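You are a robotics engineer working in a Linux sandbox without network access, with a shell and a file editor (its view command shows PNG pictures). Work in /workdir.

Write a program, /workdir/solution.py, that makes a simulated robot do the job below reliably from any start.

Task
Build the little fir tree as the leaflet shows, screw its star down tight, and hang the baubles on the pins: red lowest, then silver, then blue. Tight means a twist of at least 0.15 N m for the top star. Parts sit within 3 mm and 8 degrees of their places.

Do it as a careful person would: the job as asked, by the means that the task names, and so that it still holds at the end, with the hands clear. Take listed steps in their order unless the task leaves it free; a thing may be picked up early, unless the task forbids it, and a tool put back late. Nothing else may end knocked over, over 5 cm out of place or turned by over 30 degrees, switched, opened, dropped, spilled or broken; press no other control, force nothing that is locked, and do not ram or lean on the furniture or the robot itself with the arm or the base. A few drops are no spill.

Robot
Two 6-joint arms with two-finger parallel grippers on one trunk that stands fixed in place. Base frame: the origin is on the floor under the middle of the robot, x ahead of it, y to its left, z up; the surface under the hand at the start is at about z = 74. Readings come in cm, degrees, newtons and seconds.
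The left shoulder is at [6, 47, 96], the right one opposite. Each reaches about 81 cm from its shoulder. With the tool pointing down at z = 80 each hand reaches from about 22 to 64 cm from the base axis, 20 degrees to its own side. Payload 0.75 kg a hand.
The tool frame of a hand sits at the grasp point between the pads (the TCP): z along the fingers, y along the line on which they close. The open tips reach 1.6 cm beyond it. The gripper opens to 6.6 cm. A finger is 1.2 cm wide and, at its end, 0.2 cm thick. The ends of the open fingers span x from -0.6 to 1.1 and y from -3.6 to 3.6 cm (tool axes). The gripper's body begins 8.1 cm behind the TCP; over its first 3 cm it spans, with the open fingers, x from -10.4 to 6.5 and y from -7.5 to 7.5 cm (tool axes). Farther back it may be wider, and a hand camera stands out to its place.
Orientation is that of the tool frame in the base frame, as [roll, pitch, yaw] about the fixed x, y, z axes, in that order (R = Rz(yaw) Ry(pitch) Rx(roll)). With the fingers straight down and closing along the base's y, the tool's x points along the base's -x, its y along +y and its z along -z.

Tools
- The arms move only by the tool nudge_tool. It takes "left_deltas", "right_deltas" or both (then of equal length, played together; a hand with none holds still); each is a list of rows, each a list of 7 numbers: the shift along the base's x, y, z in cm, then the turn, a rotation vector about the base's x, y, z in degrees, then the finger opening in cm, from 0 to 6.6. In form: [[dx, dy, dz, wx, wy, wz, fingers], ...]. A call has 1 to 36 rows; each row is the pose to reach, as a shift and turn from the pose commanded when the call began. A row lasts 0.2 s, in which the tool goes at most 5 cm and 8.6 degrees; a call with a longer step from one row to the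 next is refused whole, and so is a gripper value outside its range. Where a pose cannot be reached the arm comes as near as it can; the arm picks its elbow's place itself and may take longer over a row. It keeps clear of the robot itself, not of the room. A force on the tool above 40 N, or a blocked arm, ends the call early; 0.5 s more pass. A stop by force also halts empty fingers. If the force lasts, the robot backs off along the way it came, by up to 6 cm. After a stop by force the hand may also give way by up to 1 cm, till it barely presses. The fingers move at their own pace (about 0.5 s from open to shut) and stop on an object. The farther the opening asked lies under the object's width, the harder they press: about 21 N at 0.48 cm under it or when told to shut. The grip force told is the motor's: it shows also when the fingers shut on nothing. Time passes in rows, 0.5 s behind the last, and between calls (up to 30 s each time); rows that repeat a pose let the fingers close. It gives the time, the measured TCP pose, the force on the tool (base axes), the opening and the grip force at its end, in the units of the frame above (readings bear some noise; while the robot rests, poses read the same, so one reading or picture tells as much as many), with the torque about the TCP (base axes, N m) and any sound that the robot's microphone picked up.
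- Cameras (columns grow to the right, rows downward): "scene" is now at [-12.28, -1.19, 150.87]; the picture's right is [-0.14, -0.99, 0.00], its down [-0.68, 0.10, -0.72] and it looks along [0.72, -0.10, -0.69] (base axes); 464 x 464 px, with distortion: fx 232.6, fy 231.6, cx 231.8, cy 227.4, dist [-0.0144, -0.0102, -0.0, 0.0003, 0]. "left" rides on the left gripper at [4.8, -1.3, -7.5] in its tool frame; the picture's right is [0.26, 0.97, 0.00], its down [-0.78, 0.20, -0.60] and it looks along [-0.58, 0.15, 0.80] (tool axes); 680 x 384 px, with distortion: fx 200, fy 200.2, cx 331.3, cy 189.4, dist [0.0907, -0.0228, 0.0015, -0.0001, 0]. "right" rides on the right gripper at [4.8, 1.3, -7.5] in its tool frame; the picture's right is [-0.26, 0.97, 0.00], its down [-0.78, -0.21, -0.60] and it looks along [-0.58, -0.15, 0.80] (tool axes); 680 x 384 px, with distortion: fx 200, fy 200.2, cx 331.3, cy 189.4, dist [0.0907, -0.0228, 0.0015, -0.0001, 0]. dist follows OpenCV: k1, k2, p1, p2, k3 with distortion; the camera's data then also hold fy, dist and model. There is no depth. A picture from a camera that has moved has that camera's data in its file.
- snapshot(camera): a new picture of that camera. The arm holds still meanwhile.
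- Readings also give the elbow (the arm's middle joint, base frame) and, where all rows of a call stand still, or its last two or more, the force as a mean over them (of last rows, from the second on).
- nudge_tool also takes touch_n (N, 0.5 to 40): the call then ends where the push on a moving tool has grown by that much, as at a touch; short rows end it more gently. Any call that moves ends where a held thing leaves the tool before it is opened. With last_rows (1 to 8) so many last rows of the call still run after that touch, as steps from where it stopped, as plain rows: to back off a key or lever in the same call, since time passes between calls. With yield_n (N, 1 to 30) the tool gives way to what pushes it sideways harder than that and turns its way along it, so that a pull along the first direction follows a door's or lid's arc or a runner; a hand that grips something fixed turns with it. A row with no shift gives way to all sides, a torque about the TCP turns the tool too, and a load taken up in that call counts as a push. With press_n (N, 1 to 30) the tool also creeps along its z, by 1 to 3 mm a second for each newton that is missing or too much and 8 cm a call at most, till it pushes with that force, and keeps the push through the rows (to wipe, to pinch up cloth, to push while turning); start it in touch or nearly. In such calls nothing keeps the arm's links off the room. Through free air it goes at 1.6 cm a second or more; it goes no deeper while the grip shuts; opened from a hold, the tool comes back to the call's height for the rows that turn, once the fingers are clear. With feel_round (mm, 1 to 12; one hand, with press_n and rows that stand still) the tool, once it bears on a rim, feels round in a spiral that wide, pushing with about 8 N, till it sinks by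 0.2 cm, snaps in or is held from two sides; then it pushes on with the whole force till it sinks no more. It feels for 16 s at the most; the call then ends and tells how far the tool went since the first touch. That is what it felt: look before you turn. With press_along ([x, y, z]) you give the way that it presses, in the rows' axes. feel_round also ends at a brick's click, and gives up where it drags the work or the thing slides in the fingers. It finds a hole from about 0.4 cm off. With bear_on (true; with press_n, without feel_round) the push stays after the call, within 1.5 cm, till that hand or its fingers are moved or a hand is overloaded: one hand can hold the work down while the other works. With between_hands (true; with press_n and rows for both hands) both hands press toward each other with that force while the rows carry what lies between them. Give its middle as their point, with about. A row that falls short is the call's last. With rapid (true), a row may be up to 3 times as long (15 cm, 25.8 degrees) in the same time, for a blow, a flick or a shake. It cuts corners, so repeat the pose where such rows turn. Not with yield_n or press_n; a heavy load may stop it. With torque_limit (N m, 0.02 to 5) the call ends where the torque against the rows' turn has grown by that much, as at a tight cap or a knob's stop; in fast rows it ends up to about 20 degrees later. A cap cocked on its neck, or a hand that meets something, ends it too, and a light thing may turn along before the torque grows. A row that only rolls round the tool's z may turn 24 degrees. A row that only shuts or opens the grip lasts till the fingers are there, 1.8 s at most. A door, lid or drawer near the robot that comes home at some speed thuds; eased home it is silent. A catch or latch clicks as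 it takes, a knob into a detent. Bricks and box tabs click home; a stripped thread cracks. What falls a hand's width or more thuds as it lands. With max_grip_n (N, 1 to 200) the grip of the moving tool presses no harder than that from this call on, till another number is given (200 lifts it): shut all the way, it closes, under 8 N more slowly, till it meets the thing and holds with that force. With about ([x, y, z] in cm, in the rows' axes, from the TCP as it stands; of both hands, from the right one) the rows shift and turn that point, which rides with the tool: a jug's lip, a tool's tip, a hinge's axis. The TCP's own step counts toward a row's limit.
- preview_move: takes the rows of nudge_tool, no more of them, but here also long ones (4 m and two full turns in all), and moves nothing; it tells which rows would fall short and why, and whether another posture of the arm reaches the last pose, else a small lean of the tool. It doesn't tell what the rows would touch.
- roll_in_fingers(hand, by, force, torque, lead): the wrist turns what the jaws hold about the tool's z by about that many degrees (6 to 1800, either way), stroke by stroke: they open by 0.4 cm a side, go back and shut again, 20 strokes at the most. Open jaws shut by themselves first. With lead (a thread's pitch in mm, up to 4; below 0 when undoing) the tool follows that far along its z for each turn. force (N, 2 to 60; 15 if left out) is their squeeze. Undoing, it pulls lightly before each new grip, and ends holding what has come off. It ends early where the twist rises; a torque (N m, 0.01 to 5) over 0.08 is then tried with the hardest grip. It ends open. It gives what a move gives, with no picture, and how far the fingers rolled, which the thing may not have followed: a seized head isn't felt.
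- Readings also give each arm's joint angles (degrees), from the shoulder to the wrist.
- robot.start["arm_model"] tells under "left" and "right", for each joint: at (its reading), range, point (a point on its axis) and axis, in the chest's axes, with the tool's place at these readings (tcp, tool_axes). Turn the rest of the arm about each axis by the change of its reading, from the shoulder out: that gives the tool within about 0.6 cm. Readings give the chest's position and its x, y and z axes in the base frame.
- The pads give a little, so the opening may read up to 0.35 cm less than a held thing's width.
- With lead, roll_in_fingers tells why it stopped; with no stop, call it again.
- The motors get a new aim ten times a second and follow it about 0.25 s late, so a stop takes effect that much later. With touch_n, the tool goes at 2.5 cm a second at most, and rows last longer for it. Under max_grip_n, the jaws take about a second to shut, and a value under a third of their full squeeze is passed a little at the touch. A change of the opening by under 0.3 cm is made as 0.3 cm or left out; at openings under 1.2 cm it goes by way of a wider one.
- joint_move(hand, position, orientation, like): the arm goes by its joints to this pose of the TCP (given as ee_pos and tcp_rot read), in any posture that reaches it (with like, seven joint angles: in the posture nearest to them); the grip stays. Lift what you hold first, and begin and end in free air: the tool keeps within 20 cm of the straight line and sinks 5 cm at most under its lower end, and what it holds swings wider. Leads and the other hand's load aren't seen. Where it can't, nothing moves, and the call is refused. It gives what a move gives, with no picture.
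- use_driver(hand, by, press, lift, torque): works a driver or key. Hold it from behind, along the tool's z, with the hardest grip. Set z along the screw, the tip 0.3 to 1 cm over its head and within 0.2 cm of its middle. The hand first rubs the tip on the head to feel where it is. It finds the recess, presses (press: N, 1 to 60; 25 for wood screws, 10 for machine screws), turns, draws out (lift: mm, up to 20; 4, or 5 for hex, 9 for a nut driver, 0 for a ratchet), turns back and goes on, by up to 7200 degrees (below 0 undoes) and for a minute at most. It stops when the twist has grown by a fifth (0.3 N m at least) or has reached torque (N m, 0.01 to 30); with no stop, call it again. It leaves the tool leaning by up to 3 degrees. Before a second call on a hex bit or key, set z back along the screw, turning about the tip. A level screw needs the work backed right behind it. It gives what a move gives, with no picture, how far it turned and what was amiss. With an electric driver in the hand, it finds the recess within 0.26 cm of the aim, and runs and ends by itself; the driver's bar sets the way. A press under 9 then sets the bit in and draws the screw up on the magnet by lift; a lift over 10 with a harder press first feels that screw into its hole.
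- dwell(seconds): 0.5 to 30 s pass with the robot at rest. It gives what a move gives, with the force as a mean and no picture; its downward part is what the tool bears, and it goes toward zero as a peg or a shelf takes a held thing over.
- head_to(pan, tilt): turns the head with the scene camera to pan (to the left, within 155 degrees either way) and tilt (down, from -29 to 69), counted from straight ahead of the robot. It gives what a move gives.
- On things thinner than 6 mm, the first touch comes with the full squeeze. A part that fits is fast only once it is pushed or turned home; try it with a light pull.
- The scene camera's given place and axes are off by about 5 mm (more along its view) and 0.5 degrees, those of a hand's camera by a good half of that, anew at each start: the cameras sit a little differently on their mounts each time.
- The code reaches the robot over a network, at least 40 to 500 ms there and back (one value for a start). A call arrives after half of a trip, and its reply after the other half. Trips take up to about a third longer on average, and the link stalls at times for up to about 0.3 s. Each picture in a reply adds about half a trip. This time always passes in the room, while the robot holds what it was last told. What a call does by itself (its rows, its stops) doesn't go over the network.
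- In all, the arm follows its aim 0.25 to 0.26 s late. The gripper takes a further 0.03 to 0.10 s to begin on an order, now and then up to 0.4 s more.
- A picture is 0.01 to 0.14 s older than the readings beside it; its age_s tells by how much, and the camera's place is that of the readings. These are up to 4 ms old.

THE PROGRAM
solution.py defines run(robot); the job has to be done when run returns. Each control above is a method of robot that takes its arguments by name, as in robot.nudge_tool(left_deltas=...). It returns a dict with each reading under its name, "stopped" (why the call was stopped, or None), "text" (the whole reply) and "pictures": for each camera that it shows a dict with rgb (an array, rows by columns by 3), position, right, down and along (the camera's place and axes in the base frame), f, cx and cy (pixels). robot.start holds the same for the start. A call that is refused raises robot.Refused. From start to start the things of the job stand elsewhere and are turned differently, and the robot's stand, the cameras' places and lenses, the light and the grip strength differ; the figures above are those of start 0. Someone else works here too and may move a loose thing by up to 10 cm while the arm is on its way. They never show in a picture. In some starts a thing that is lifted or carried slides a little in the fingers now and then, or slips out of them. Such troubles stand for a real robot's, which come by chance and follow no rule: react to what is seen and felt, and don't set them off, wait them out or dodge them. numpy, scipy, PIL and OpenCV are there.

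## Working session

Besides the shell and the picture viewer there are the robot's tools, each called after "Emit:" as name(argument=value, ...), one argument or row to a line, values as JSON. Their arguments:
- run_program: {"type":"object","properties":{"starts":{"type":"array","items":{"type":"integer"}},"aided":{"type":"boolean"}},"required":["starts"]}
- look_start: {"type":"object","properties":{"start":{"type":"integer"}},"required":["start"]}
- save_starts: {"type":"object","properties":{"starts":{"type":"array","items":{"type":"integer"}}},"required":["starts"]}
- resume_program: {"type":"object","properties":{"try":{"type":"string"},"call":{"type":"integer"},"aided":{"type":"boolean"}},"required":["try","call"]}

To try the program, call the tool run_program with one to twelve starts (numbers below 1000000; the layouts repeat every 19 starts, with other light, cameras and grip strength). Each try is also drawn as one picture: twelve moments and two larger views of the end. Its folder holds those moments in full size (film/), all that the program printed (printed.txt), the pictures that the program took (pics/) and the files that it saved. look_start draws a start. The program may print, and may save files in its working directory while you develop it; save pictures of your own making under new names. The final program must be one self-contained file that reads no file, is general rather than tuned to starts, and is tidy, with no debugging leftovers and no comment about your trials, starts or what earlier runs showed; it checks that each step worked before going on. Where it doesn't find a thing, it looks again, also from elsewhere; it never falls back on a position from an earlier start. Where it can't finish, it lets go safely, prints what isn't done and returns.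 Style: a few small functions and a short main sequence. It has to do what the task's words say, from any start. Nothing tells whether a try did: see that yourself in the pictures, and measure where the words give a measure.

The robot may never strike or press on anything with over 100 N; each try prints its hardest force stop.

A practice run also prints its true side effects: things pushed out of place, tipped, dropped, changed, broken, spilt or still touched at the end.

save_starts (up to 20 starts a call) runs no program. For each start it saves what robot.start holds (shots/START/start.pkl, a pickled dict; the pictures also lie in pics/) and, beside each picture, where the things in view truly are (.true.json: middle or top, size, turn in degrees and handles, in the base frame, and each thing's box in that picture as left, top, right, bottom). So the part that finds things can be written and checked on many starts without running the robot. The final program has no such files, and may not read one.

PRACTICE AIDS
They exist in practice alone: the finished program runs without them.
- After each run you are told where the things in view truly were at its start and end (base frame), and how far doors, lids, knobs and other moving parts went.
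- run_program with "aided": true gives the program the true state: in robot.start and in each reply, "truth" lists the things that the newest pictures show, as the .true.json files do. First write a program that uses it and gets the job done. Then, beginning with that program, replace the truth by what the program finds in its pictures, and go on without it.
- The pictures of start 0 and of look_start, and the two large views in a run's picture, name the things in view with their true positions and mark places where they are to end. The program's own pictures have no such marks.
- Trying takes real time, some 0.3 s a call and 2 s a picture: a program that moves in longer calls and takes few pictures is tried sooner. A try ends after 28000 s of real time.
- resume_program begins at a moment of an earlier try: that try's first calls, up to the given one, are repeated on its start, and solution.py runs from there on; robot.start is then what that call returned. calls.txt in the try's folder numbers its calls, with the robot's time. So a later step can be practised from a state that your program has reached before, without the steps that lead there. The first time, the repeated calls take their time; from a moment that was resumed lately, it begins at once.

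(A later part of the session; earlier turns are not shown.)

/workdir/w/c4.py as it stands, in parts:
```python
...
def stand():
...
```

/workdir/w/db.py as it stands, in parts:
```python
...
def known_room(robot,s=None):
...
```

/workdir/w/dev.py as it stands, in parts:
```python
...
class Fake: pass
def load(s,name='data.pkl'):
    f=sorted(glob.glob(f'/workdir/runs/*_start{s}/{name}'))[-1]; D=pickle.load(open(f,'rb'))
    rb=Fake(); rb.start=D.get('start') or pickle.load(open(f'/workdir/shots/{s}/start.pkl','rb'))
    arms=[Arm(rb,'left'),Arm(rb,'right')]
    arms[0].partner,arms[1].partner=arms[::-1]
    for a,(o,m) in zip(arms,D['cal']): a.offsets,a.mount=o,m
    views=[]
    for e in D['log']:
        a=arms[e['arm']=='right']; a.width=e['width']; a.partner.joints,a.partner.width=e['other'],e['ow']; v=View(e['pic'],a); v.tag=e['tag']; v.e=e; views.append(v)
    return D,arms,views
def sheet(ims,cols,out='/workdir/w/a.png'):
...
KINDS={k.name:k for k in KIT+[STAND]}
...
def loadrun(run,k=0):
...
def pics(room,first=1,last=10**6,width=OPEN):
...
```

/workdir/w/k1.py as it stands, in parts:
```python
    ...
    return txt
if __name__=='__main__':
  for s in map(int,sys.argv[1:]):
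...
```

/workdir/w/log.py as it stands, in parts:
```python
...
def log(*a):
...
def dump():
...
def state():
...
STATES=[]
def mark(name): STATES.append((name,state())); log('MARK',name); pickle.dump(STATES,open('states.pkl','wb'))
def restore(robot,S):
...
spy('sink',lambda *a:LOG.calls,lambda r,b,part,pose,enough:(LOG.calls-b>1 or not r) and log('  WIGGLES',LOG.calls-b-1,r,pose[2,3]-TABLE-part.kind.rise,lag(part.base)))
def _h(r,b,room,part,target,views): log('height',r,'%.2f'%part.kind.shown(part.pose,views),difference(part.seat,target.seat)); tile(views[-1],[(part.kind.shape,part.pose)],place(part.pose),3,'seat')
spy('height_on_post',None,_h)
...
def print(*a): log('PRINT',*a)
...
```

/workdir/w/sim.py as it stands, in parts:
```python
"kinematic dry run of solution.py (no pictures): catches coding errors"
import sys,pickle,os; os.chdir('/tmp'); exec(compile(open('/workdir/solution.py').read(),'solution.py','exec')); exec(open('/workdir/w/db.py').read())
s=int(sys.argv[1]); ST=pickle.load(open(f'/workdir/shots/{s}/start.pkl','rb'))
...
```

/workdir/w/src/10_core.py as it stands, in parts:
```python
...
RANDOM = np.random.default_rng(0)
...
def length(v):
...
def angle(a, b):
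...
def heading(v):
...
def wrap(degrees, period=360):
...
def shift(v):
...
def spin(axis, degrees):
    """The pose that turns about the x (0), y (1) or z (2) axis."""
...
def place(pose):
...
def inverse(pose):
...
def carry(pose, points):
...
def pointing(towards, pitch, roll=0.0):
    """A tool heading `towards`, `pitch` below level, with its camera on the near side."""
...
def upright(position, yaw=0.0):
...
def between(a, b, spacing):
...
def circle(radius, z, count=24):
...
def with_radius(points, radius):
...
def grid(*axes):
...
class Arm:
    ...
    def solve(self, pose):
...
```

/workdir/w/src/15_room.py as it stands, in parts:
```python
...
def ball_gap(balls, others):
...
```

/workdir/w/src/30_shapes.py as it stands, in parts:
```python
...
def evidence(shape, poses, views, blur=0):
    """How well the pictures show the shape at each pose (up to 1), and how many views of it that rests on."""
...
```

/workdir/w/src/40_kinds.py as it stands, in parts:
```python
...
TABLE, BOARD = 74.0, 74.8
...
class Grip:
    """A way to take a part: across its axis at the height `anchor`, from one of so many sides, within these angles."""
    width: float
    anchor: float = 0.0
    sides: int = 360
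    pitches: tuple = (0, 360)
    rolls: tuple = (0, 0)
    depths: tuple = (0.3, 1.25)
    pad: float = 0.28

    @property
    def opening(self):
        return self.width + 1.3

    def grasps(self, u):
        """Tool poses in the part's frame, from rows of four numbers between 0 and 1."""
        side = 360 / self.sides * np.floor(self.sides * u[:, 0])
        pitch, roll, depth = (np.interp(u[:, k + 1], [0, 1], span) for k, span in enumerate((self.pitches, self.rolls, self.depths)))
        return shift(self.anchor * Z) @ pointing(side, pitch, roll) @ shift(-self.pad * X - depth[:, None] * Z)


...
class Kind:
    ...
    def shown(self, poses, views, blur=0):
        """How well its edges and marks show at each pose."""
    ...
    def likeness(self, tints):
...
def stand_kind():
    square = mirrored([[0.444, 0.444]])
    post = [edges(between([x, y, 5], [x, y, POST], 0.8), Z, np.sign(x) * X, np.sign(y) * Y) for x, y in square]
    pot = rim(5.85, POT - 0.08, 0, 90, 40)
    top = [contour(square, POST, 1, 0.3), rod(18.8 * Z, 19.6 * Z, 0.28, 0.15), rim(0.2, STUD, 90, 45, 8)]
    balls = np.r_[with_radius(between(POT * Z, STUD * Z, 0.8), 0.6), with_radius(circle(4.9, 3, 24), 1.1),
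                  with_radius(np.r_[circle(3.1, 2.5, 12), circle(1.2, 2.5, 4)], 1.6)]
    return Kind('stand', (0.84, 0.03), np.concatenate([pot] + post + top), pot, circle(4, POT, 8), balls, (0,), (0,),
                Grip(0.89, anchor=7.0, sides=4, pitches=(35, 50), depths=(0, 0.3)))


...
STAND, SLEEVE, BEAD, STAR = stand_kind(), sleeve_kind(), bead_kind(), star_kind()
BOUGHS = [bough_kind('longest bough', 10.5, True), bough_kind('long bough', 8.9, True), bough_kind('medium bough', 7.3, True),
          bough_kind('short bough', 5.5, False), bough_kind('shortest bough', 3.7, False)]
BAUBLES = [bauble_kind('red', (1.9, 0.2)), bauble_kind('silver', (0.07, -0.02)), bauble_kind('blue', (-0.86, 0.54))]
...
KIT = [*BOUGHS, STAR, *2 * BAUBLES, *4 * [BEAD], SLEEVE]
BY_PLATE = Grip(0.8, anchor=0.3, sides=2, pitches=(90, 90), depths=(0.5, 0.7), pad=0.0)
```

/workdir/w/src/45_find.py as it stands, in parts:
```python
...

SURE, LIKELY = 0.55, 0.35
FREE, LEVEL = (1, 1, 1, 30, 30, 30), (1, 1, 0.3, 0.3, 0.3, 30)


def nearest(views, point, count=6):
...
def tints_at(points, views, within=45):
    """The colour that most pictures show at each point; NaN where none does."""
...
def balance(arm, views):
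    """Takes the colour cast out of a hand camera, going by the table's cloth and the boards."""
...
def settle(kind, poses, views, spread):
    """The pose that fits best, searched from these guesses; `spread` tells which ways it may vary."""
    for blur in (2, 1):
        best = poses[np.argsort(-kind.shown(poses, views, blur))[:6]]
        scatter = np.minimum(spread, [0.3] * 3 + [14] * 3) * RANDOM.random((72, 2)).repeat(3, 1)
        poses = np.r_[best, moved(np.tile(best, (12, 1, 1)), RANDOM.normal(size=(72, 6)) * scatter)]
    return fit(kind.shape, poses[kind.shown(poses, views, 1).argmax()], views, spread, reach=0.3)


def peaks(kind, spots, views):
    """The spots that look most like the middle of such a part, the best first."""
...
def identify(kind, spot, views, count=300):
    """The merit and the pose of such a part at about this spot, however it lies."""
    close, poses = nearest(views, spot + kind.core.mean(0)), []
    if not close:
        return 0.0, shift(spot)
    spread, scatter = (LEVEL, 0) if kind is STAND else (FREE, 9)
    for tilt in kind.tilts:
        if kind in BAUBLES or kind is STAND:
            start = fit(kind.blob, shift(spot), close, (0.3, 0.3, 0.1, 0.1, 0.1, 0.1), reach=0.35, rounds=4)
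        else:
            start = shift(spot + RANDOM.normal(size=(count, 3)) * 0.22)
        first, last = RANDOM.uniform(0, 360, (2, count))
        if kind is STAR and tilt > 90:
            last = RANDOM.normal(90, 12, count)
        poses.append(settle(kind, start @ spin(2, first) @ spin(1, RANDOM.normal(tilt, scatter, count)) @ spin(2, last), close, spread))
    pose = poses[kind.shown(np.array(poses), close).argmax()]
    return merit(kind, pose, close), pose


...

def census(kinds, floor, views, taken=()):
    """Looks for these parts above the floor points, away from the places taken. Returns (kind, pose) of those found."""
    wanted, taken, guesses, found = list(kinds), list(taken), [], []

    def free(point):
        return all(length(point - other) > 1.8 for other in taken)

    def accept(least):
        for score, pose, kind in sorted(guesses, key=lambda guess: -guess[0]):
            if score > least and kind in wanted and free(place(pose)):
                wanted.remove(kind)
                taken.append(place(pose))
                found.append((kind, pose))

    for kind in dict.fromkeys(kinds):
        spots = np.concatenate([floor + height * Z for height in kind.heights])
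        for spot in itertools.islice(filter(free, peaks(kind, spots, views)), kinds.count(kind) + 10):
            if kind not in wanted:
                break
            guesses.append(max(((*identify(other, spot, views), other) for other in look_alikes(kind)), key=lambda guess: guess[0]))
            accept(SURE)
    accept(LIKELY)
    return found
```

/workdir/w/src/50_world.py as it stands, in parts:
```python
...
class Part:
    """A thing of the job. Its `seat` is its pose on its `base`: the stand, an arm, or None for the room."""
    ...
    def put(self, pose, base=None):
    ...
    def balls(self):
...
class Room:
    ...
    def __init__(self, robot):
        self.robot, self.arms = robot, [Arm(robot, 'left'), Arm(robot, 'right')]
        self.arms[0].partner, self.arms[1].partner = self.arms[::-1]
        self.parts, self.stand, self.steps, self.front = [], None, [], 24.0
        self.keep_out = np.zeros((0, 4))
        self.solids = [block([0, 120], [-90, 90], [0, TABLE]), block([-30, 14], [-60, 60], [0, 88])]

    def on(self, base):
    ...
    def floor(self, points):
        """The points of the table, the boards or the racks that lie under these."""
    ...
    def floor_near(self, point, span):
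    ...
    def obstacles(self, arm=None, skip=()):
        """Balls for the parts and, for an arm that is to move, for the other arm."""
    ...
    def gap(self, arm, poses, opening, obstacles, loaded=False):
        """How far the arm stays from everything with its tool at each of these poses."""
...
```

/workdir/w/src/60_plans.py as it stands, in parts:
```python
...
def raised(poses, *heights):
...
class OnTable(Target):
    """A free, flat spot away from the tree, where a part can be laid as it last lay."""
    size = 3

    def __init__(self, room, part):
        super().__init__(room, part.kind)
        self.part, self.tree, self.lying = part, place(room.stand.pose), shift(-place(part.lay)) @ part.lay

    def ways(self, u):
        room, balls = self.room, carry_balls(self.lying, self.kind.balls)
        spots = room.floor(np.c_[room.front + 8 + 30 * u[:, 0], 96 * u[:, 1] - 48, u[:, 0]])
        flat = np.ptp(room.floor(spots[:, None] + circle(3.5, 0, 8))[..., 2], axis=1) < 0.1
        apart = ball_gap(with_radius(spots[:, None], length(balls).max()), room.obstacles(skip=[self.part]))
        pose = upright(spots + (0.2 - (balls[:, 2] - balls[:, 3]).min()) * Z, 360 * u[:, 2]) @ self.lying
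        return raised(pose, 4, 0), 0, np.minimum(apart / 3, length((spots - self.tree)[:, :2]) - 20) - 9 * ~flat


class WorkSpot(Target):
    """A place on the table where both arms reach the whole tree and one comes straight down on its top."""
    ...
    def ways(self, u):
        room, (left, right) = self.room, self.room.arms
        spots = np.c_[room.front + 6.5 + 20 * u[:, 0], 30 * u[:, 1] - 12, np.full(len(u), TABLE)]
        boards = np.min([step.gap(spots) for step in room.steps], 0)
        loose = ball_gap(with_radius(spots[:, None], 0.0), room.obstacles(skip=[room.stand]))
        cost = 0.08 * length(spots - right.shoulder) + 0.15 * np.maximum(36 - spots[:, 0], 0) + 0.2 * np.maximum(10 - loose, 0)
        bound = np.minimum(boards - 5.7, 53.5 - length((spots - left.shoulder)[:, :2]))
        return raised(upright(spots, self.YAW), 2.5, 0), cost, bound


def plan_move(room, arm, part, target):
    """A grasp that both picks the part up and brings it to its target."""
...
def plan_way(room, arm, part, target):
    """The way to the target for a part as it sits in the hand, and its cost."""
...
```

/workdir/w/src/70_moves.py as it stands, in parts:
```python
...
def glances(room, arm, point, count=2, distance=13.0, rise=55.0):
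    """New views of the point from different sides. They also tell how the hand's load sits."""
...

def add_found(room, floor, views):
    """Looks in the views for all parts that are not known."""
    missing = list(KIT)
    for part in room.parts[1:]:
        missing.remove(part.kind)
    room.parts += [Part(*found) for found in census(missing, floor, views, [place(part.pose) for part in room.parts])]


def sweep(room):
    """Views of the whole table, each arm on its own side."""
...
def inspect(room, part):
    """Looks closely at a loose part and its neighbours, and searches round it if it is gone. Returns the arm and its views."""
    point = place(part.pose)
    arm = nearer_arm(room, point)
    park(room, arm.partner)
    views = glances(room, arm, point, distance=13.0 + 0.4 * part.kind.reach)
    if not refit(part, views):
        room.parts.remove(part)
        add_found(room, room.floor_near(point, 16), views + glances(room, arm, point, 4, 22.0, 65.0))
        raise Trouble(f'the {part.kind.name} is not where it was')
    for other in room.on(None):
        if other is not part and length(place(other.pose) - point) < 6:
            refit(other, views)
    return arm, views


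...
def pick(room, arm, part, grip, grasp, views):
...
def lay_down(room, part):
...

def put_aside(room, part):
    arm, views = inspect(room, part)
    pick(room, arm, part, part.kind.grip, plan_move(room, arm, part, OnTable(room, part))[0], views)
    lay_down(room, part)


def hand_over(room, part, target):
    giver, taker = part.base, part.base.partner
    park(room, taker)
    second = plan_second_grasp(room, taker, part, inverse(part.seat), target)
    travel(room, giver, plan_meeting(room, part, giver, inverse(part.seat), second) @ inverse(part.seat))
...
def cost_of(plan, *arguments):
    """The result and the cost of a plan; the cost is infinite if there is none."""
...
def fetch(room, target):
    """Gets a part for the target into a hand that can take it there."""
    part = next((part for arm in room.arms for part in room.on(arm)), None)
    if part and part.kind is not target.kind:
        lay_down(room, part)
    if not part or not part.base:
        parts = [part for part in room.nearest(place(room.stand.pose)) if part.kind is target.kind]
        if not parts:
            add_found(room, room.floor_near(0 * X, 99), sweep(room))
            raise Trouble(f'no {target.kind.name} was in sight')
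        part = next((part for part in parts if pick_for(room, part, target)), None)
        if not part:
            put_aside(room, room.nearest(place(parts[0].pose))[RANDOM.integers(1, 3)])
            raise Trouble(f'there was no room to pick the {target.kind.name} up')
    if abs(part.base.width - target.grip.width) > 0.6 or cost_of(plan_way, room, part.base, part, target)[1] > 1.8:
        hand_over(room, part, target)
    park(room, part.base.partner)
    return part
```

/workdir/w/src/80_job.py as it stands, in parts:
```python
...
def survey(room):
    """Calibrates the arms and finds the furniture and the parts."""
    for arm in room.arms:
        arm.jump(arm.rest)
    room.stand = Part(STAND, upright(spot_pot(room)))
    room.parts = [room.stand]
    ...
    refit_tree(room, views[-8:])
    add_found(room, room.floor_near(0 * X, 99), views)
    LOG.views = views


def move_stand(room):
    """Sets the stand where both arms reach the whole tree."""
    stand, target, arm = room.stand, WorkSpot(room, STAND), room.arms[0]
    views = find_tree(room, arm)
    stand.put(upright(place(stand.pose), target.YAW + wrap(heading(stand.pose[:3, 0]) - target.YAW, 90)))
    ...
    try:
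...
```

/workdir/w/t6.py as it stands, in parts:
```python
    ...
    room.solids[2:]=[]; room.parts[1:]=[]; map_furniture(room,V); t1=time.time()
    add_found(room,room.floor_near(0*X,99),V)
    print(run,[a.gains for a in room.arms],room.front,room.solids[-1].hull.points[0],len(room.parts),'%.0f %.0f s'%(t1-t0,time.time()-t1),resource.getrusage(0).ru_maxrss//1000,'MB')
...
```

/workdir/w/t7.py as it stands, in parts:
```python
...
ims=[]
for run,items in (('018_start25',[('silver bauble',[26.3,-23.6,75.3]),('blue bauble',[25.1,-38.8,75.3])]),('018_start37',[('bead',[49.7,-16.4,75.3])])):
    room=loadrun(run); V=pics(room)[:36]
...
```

View /workdir/w/a.png

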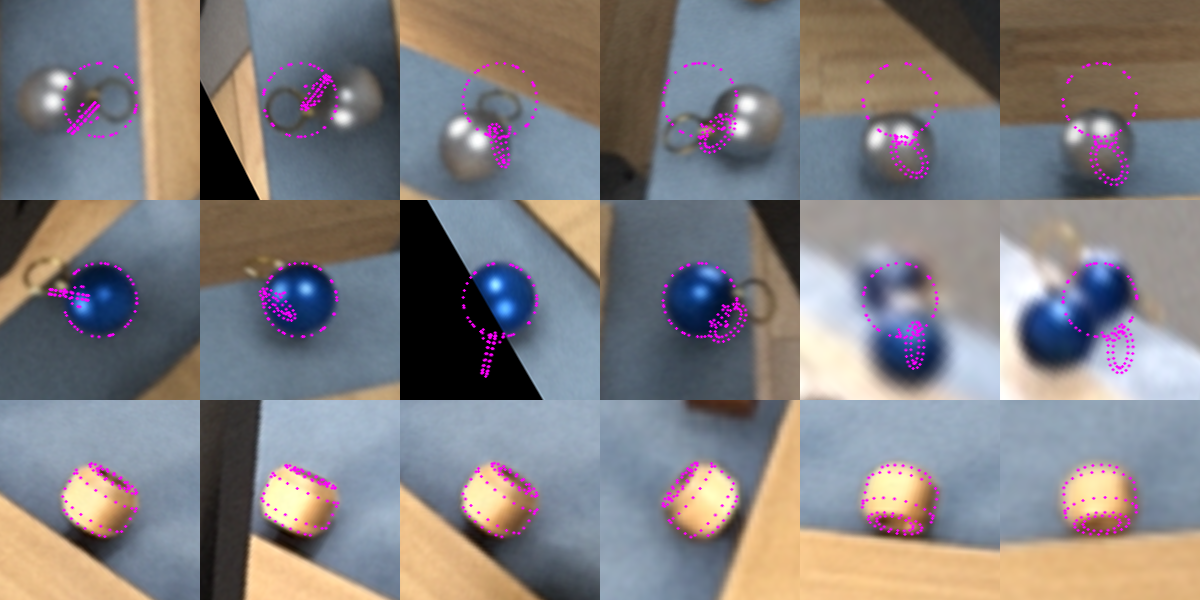

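```bash
cd /workdir && export OMP_NUM_THREADS=1 OPENBLAS_NUM_THREADS=1 && cat > w/t8.py <<'EOF'
exec(open('/workdir/w/dev.py').read())
room=loadrun('018_start25'); V=pics(room)[:36]
for a in room.arms: balance(a,[v for v in V if v.arm is a])
k=KINDS['silver bauble']; c=np.array([27.4,-23.6,75.3]); C=nearest(V,c,8)
G=c+grid(np.arange(-1.5,1.6,.25),np.arange(-1.5,1.6,.25),[0]); e=evidence(k.blob,shift(G),C,2)[0]; c=G[e.argmax()]; print(c,e.max(),tints_at(c+k.core,C),k.likeness(tints_at(c+k.core,C)),room.floor(c[None]))
print(identify(k,c,V))
fl=room.floor_near(0*X,99); sp=np.concatenate([fl+h*Z for h in k.heights])
for p in itertools.islice(peaks(k,sp,V),14):
    C=nearest(V,p,8); print(p,'%.2f %.2f'%(evidence(k.blob,shift(p),C,2)[0],np.nan_to_num(k.likeness(tints_at(p+k.core,C))).mean()))
sheet([v.rgb for v in V[14:28]][:6],2)
EOF
python w/t8.py
```

```text
[ 27.4  -23.85  75.3 ] 0.30707528425430375 [[ 0.08 -0.04]
 [-0.02  0.05]
 [-0.01  0.04]
 [-0.01  0.05]] [0.99 0.71 0.76 0.73] [[ 27.4  -23.85  74.  ]]
(np.float64(0.3490133339515521), array([[ -0.36,  -0.02,  -0.93,  27.27],
       [ -0.01,   1.  ,  -0.02, -23.88],
       [  0.93,  -0.  ,  -0.36,  75.28],
       [  0.  ,   0.  ,   0.  ,   1.  ]]))
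[ 27.5 -24.   75.3] 0.29 0.78
[ 27.5 -16.   76.1] 0.28 0.56
[ 49.  -36.5  76.1] 0.26 0.77
[ 39.5 -49.   75.7] 0.28 0.52
[45.  43.  76.1] 0.17 0.68
[44.5 24.5 76.1] 0.16 0.64
[39.5 28.  76.5] 0.15 0.53
[ 48.  -43.   76.9] 0.30 0.29
[50.5 38.  76.1] 0.20 0.37
[60.5 31.  76.1] 0.11 0.56
[ 30.5 -31.5  76.9] 0.24 0.18
[ 37.  -19.5  76.9] 0.22 0.31
[34.  36.5 76.1] 0.20 0.30
[50.5 29.5 76.5] 0.15 0.49
```

```bash
cd /workdir && export OMP_NUM_THREADS=1 OPENBLAS_NUM_THREADS=1 && python - <<'EOF'
def sub(f,a,b):
    f='/workdir/w/'+f; s=open(f).read(); assert s.count(a)==1,(f,a,s.count(a)); open(f,'w').write(s.replace(a,b))
f='src/45_find.py'
sub(f,"SURE, LIKELY = 0.55, 0.35","SURE, LIKELY, POSSIBLE = 0.55, 0.35, 0.25")
sub(f,"""    spread, scatter = (LEVEL, 0) if kind is STAND else (FREE, 9)
    for tilt in kind.tilts:
        if kind in BAUBLES or kind is STAND:""","""    for tilt in kind.tilts:
        if kind in BAUBLES:""")
sub(f,"""        poses.append(settle(kind, start @ spin(2, first) @ spin(1, RANDOM.normal(tilt, scatter, count)) @ spin(2, last), close, spread))
""","""        guesses = start @ spin(2, first) @ spin(1, RANDOM.normal(tilt, 9, count)) @ spin(2, last)
        lowest = (carry(guesses, kind.balls[:, :3])[..., 2] - kind.balls[:, 3]).min(1)
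        if lowest.max() > TABLE - 0.6:
            poses.append(settle(kind, guesses[lowest > TABLE - 0.6], close, (1, 1, 1, 30, 30, 30)))
    if not poses:
        return 0.0, shift(spot)
""")
sub(f,"""    if not close:
        return 0.0, shift(spot)
    for tilt in kind.tilts:""","""    for tilt in kind.tilts if close else ():""")
sub(f,"FREE, LEVEL = (1, 1, 1, 30, 30, 30), (1, 1, 0.3, 0.3, 0.3, 30)\n","")
sub(f,"""        best = poses[np.argsort(-kind.shown(poses, views, blur))[:6]]""","""        best = np.resize(poses[np.argsort(-kind.shown(poses, views, blur))[:6]], (6, 4, 4))""")
sub(f,"def census(kinds, floor, views, taken=()):","def census(kinds, floor, views, taken, least):")
sub(f,"""    def accept(least):
        for score, pose, kind in sorted(guesses, key=lambda guess: -guess[0]):
            if score > least and kind in wanted and free(place(pose)):""","""    def accept(bar):
        for score, pose, kind in sorted(guesses, key=lambda guess: -guess[0]):
            ground = floor[length((floor - place(pose))[:, :2]).argmin(), 2]
            if score > bar and kind in wanted and free(place(pose)) and pose[2, 3] > ground - 0.1:""")
sub(f,"    accept(LIKELY)\n","    accept(least)\n")
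f='src/70_moves.py'
sub(f,'''def add_found(room, floor, views):''','''def add_found(room, floor, views, least):''')
sub(f,'''    room.parts += [Part(*found) for found in census(missing, floor, views, [place(part.pose) for part in room.parts])]''',
'''    taken = room.mistaken + [place(part.pose) for part in room.parts]
    room.parts += [Part(*found) for found in census(missing, floor, views, taken, least)]''')
sub(f,"views + glances(room, arm, point, 4, 22.0, 65.0))\n","views + glances(room, arm, point, 4, 22.0, 65.0), LIKELY)\n        room.mistaken = room.mistaken[-3:] + [point]\n")
sub(f,"add_found(room, room.floor_near(0 * X, 99), sweep(room))","add_found(room, room.floor_near(0 * X, 99), sweep(room), POSSIBLE)")
sub(f,'''def put_aside(room, part):
    arm, views = inspect(room, part)
    pick(room, arm, part, part.kind.grip, plan_move(room, arm, part, OnTable(room, part))[0], views)
    lay_down(room, part)
''','''def put_aside(room, part):
    """Moves a loose part to a free spot; tells whether there was room."""
    arm, views = inspect(room, part)
    target = OnTable(room, part)
    grasp = cost_of(plan_move, room, arm, part, target)[0]
    if grasp is not None:
        pick(room, arm, part, target.grip, grasp, views)
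        lay_down(room, part)
    return grasp is not None
''')
sub(f,"""            put_aside(room, room.nearest(place(parts[0].pose))[RANDOM.integers(1, 3)])
""","""            any(put_aside(room, other) for other in room.nearest(place(parts[0].pose))[:3])
""")
sub('src/80_job.py',"room.floor_near(0 * X, 99), views)","room.floor_near(0 * X, 99), views, POSSIBLE)")
sub('src/50_world.py',"self.parts, self.stand, self.steps, self.front = [], None, [], 24.0","self.parts, self.stand, self.steps, self.front, self.mistaken = [], None, [], 24.0, []")
f='src/40_kinds.py'
sub(f,"    rolls: tuple = (0, 0)\n","    rolls: tuple = (0, 0)\n    leans: tuple = (0, 0)\n")
sub(f,"""        pitch, roll, depth = (np.interp(u[:, k + 1], [0, 1], span) for k, span in enumerate((self.pitches, self.rolls, self.depths)))
        return shift(self.anchor * Z) @ pointing(side, pitch, roll) @ shift(-self.pad * X - depth[:, None] * Z)""",
"""        pitch, roll, lean, depth = (np.interp(u[:, k], [0, 1], span)
                                    for k, span in ((1, self.pitches), (2, self.rolls), (2, self.leans), (3, self.depths)))
        return shift(self.anchor * Z) @ pointing(side, pitch, roll) @ spin(0, lean) @ shift(-self.pad * X - depth[:, None] * Z)""")
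sub(f,"BY_PLATE =","ASKEW = Grip(3.0, sides=2, pitches=(60, 120), leans=(-35, 35), depths=(0.6, 1.0))\nBY_PLATE =")
f='src/60_plans.py'
sub(f,'''        self.part, self.tree, self.lying = part, place(room.stand.pose), shift(-place(part.lay)) @ part.lay
''','''        self.part, self.lying = part, shift(-place(part.lay)) @ part.lay
        self.grip = ASKEW if part.kind in BOUGHS else self.grip
''')
sub(f,'''        spots = room.floor(np.c_[room.front + 8 + 30 * u[:, 0], 96 * u[:, 1] - 48, u[:, 0]])
        flat = np.ptp(room.floor(spots[:, None] + circle(3.5, 0, 8))[..., 2], axis=1) < 0.1
        apart = ball_gap(with_radius(spots[:, None], length(balls).max()), room.obstacles(skip=[self.part]))
        pose = upright(spots + (0.2 - (balls[:, 2] - balls[:, 3]).min()) * Z, 360 * u[:, 2]) @ self.lying
        return raised(pose, 4, 0), 0, np.minimum(apart / 3, length((spots - self.tree)[:, :2]) - 20) - 9 * ~flat
''','''        spots = room.floor(np.c_[room.front + 8 + 26 * u[:, 0], 96 * u[:, 1] - 48, u[:, 0]])
        pose = upright(spots + (0.2 - (balls[:, 2] - balls[:, 3]).min()) * Z, 360 * u[:, 2]) @ self.lying
        reach = self.kind.reach + 2.5
        around = carry(pose, grid([-reach, -reach / 2, 0, reach / 2, reach], [-2.5, 2.5], [-2.5, 2.5]))
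        flat = (np.ptp(room.floor(around)[..., 2], axis=1) < 0.1) & (around[..., 0].min(1) > room.front + 3)
        flat &= room.steps[0].gap(spots - 0.5 * Z) > 0
        apart = ball_gap(with_radius(around, 0.0), room.obstacles(skip=[self.part]))
        return raised(pose, 4, 0), 0, np.minimum(apart / 2, length((spots - place(room.stand.pose))[:, :2]) - 16) - 9 * ~flat
''')
sub(f,'''        return raised(upright(spots, self.YAW), 2.5, 0), cost, bound
''','''        start = room.stand.lay
        way = [upright(spots + share * (place(start) - spots), self.YAW + share * (heading(start[:3, 0]) - self.YAW)) for share in (0.75, 0.5, 0.25, 0)]
        return np.r_[raised(np.array(way), 2.5)[0], way[-1:]], cost, bound
''')
sub(f,'''    """A free, flat spot away from the tree''','''    """A free, flat spot away from the tree and the boughs' rests''')
EOF
sed -i 's/add_found(room,room.floor_near(0\*X,99),V)/add_found(room,room.floor_near(0*X,99),V,POSSIBLE)/' w/t6.py
python w/t6.py 018_start37 & python w/t6.py 018_start25; wait
cat > w/t9.py <<'EOF'
exec(open('/workdir/w/dev.py').read())
room=loadrun('018_start19','done2'); b=[p for p in room.parts if p.kind is BOUGHS[1]][0]; a=room.arms[0]
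for x in room.arms: x.joints=x.solve(x.rest)
print(b.pose); t0=time.time(); g,c=plan_move(room,a,b,OnTable(room,b)); print(c,b.pose@g,time.time()-t0)
b.base,b.seat=a,inverse(g); print(plan_way(room,a,b,OnTable(room,b)))
for run in ('018_start25','018_start19','018_start37'):
    room=loadrun(run); st=room.stand; st.put(upright(place(st.pose),{'5':-60,'9':-56,'7':-21}[run[-1]])); a=room.arms[0]
    for x in room.arms: x.joints=x.solve(x.rest)
    tg=WorkSpot(room,STAND); g,c=plan_move(room,a,st,tg); T=st.pose; st.base,st.seat=a,inverse(g); w=plan_way(room,a,st,tg)[0]; print(c,place(w[-1]),a.solve(np.r_[[T],w]@g))
EOF
python w/t9.py
```

```text
018_start25 [array([1.  , 1.  , 1.01], dtype=float32), array([1.  , 1.  , 1.04], dtype=float32)] 24.5 [ 63.  -23.   69.8] 18 2 45 s 351 MB
long67 long63 shor71 shor68 medi63 star58 bead72 bead80 bead76 bead73 slee76 blue55 red 49 red 40 silv39 silv35 blue32
018_start37 [array([1.  , 1.05, 1.08], dtype=float32), array([1.  , 1.05, 1.1 ], dtype=float32)] 25.0 [ 61.5 -16.5  69.8] 18 2 53 s 341 MB
shor70 medi67 shor71 long60 long66 star58 red 58 blue60 bead61 bead71 slee69 blue52 bead51 silv51 silv47 red 42 bead37
[[ 0.14  0.89  0.44 56.98]
 [-0.99  0.14  0.04 25.32]
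 [-0.02 -0.44  0.9  75.89]
 [ 0.    0.    0.    1.  ]]
0.4818851752902923 [[ 0.16 -0.99  0.   56.93]
 [-0.99 -0.16 -0.01 25.61]
 [ 0.01  0.   -1.   76.85]
 [ 0.    0.    0.    1.  ]] 1.6372785568237305
(array([[[ 0.85, -0.49, -0.22, 44.13],
        [ 0.53,  0.76,  0.38, 43.98],
        [-0.02, -0.44,  0.9 , 79.26],
        [ 0.  ,  0.  ,  0.  ,  1.  ]],

       [[ 0.85, -0.49, -0.22, 44.13],
        [ 0.53,  0.76,  0.38, 43.98],
        [-0.02, -0.44,  0.9 , 75.26],
        [ 0.  ,  0.  ,  0.  ,  1.  ]]]), np.float64(0.0))Traceback (most recent call last):
  File "/workdir/w/t9.py", line 9, in <module>
    tg=WorkSpot(room,STAND); g,c=plan_move(room,a,st,tg); T=st.pose; st.base,st.seat=a,inverse(g); w=plan_way(room,a,st,tg)[0]; print(c,place(w[-1]),a.solve(np.r_[[T],w]@g))
                                 ~~~~~~~~~^^^^^^^^^^^^^^
  File "/workdir/w/src/60_plans.py", line 176, in plan_move
    return choose(room, design, 4 + target.size, f'move the {part.kind.name}', count=12000)
  File "/workdir/w/src/60_plans.py", line 50, in choose
    raise Trouble(f'no room to {what}')
Trouble: no room to move the stand
```

```bash
cd /workdir && export OMP_NUM_THREADS=1 OPENBLAS_NUM_THREADS=1 && cat > w/k4.py <<'EOF'
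exec(open('/workdir/w/dev.py').read()); exec(open('/workdir/w/db.py').read())
def mk(s):
    rb=Fake(); rb.start=pickle.load(open(f'/workdir/shots/{s}/start.pkl','rb')); room=known_room(rb,s)
    if room.stand.kind is not STAND:
        room.stand=Part(STAND,upright([45,3,74],10)); room.parts.insert(0,room.stand)
    for x in room.arms: x.joints=x.goal=x.solve(x.rest)
    return room
if __name__=='__main__' and len(sys.argv)>1:
  STAND.grip=Grip(0.89,anchor=14.5,sides=4,pitches=(40,90),depths=(0,0.3))
  for s in map(int,sys.argv[1:]):
    room=mk(s); st=room.stand; st.put(upright(place(st.pose),-40+wrap(heading(st.pose[:3,0])+40,90))); o=[]
    for a in room.arms:
        tg=WorkSpot(room,STAND); g,c=cost_of(plan_move,room,a,st,tg)
        if g is None: o.append('---'); continue
        T=st.pose; st.base,st.seat=a,inverse(g); w=plan_way(room,a,st,tg)[0]; st.put(T); o.append(f'{c:.1f} p{90-angle((T@g)[:3,2],-Z):.0f} {place(w[-1])[:2]}')
    print(s,place(st.pose)[:2],heading(st.pose[:3,0]).round(),*o,flush=True)
EOF
python w/k4.py 0 1 2 3 4 5 6 7 8 9 > /tmp/a & python w/k4.py 10 11 12 13 14 15 16 17 18; wait; cat /tmp/a
```

```text
10 [44.    7.68] -6.0 5.1 p41 [36.01  4.54] 5.1 p49 [35.98  4.05]
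11 [43.4  -2.48] -14.0 5.1 p47 [35.55  3.67] 5.1 p56 [36.    4.51]
12 [45.75  9.93] -12.0 5.1 p55 [36.01  4.53] 5.1 p47 [36.03  3.98]
13 [39.75 13.33] -27.0 5.3 p56 [35.96  5.75] 5.3 p52 [35.78  5.51]
14 [45.04  5.22] -32.0 5.1 p54 [36.07  4.55] 5.1 p53 [35.97  4.57]
15 [52.67  4.42] -55.0 5.1 p57 [36.    4.54] 5.1 p48 [36.04  4.25]
16 [39.9   0.05] -57.0 5.2 p57 [35.75  3.88] 5.2 p53 [35.19  3.71]
17 [45.  3.] -80.0 5.2 p61 [36.    4.59] 5.2 p49 [35.96  4.53]
18 [39.55  5.37] -23.0 5.1 p52 [35.96  4.53] 5.1 p58 [36.01  4.6 ]
0 [46.95 -7.58] -60.0 5.8 p47 [30.5   0.24] 5.8 p50 [30.5   0.24]
1 [43.07  5.31] -58.0 5.1 p60 [35.96  4.47] 5.1 p54 [35.97  4.52]
2 [36.16  5.93] -32.0 5.1 p61 [35.96  4.5 ] 5.1 p51 [36.    4.49]
3 [42.65  9.64] -0.0 5.2 p55 [36.02  5.68] 5.3 p50 [36.06  5.74]
4 [43.88  9.6 ] -21.0 5.1 p46 [35.99  4.62] 5.1 p50 [36.03  4.43]
5 [44.89  3.54] -6.0 5.2 p62 [35.96  4.5 ] 5.1 p48 [35.99  4.03]
6 [49.67  2.73] -56.0 5.2 p52 [35.96  4.55] 5.1 p53 [36.03  4.59]
7 [51.02 -1.89] -41.0 5.1 p53 [36.03  4.64] 5.2 p54 [36.    4.57]
8 [46.83 -4.12] -71.0 5.2 p51 [36.    4.54] 5.1 p59 [36.02  4.54]
9 [47.01  0.58] -21.0 5.1 p54 [36.    4.52] 5.1 p50 [36.    4.51]
```

```bash
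cd /workdir && export OMP_NUM_THREADS=1 OPENBLAS_NUM_THREADS=1 && python - <<'EOF'
def sub(f,a,b):
    f='/workdir/w/'+f; s=open(f).read(); assert s.count(a)==1,(f,a,s.count(a)); open(f,'w').write(s.replace(a,b))
sub('src/40_kinds.py',"anchor=7.0, sides=4, pitches=(35, 50)","anchor=14.5, sides=4, pitches=(45, 90)")
sub('src/80_job.py',"""    stand, target, arm = room.stand, WorkSpot(room, STAND), room.arms[0]
""","""    stand, target, arm = room.stand, WorkSpot(room, STAND), room.arms[RANDOM.integers(2)]
    for part in room.on(None):
        if ball_gap(part.balls, with_radius(between(place(stand.pose), [36, 3, TABLE], 1.0), 7.5)) < 0:
            put_aside(room, part)
""")
s=open('/workdir/w/log.py').read()
s=s.replace("log('height',r,","log('height',r and round(r,2),")
s=s.replace("def mark(name): STATES.append((name,state())); log('MARK',name);","def mark(name): STATES.append((name,state())); log('MARK',name,'cpu %.0f'%time.process_time()); dump();")
open('/workdir/w/log.py','w').write(s)
EOF
w/build.sh w/log.py w/x2.py
```

```text
1889 solution.py
```

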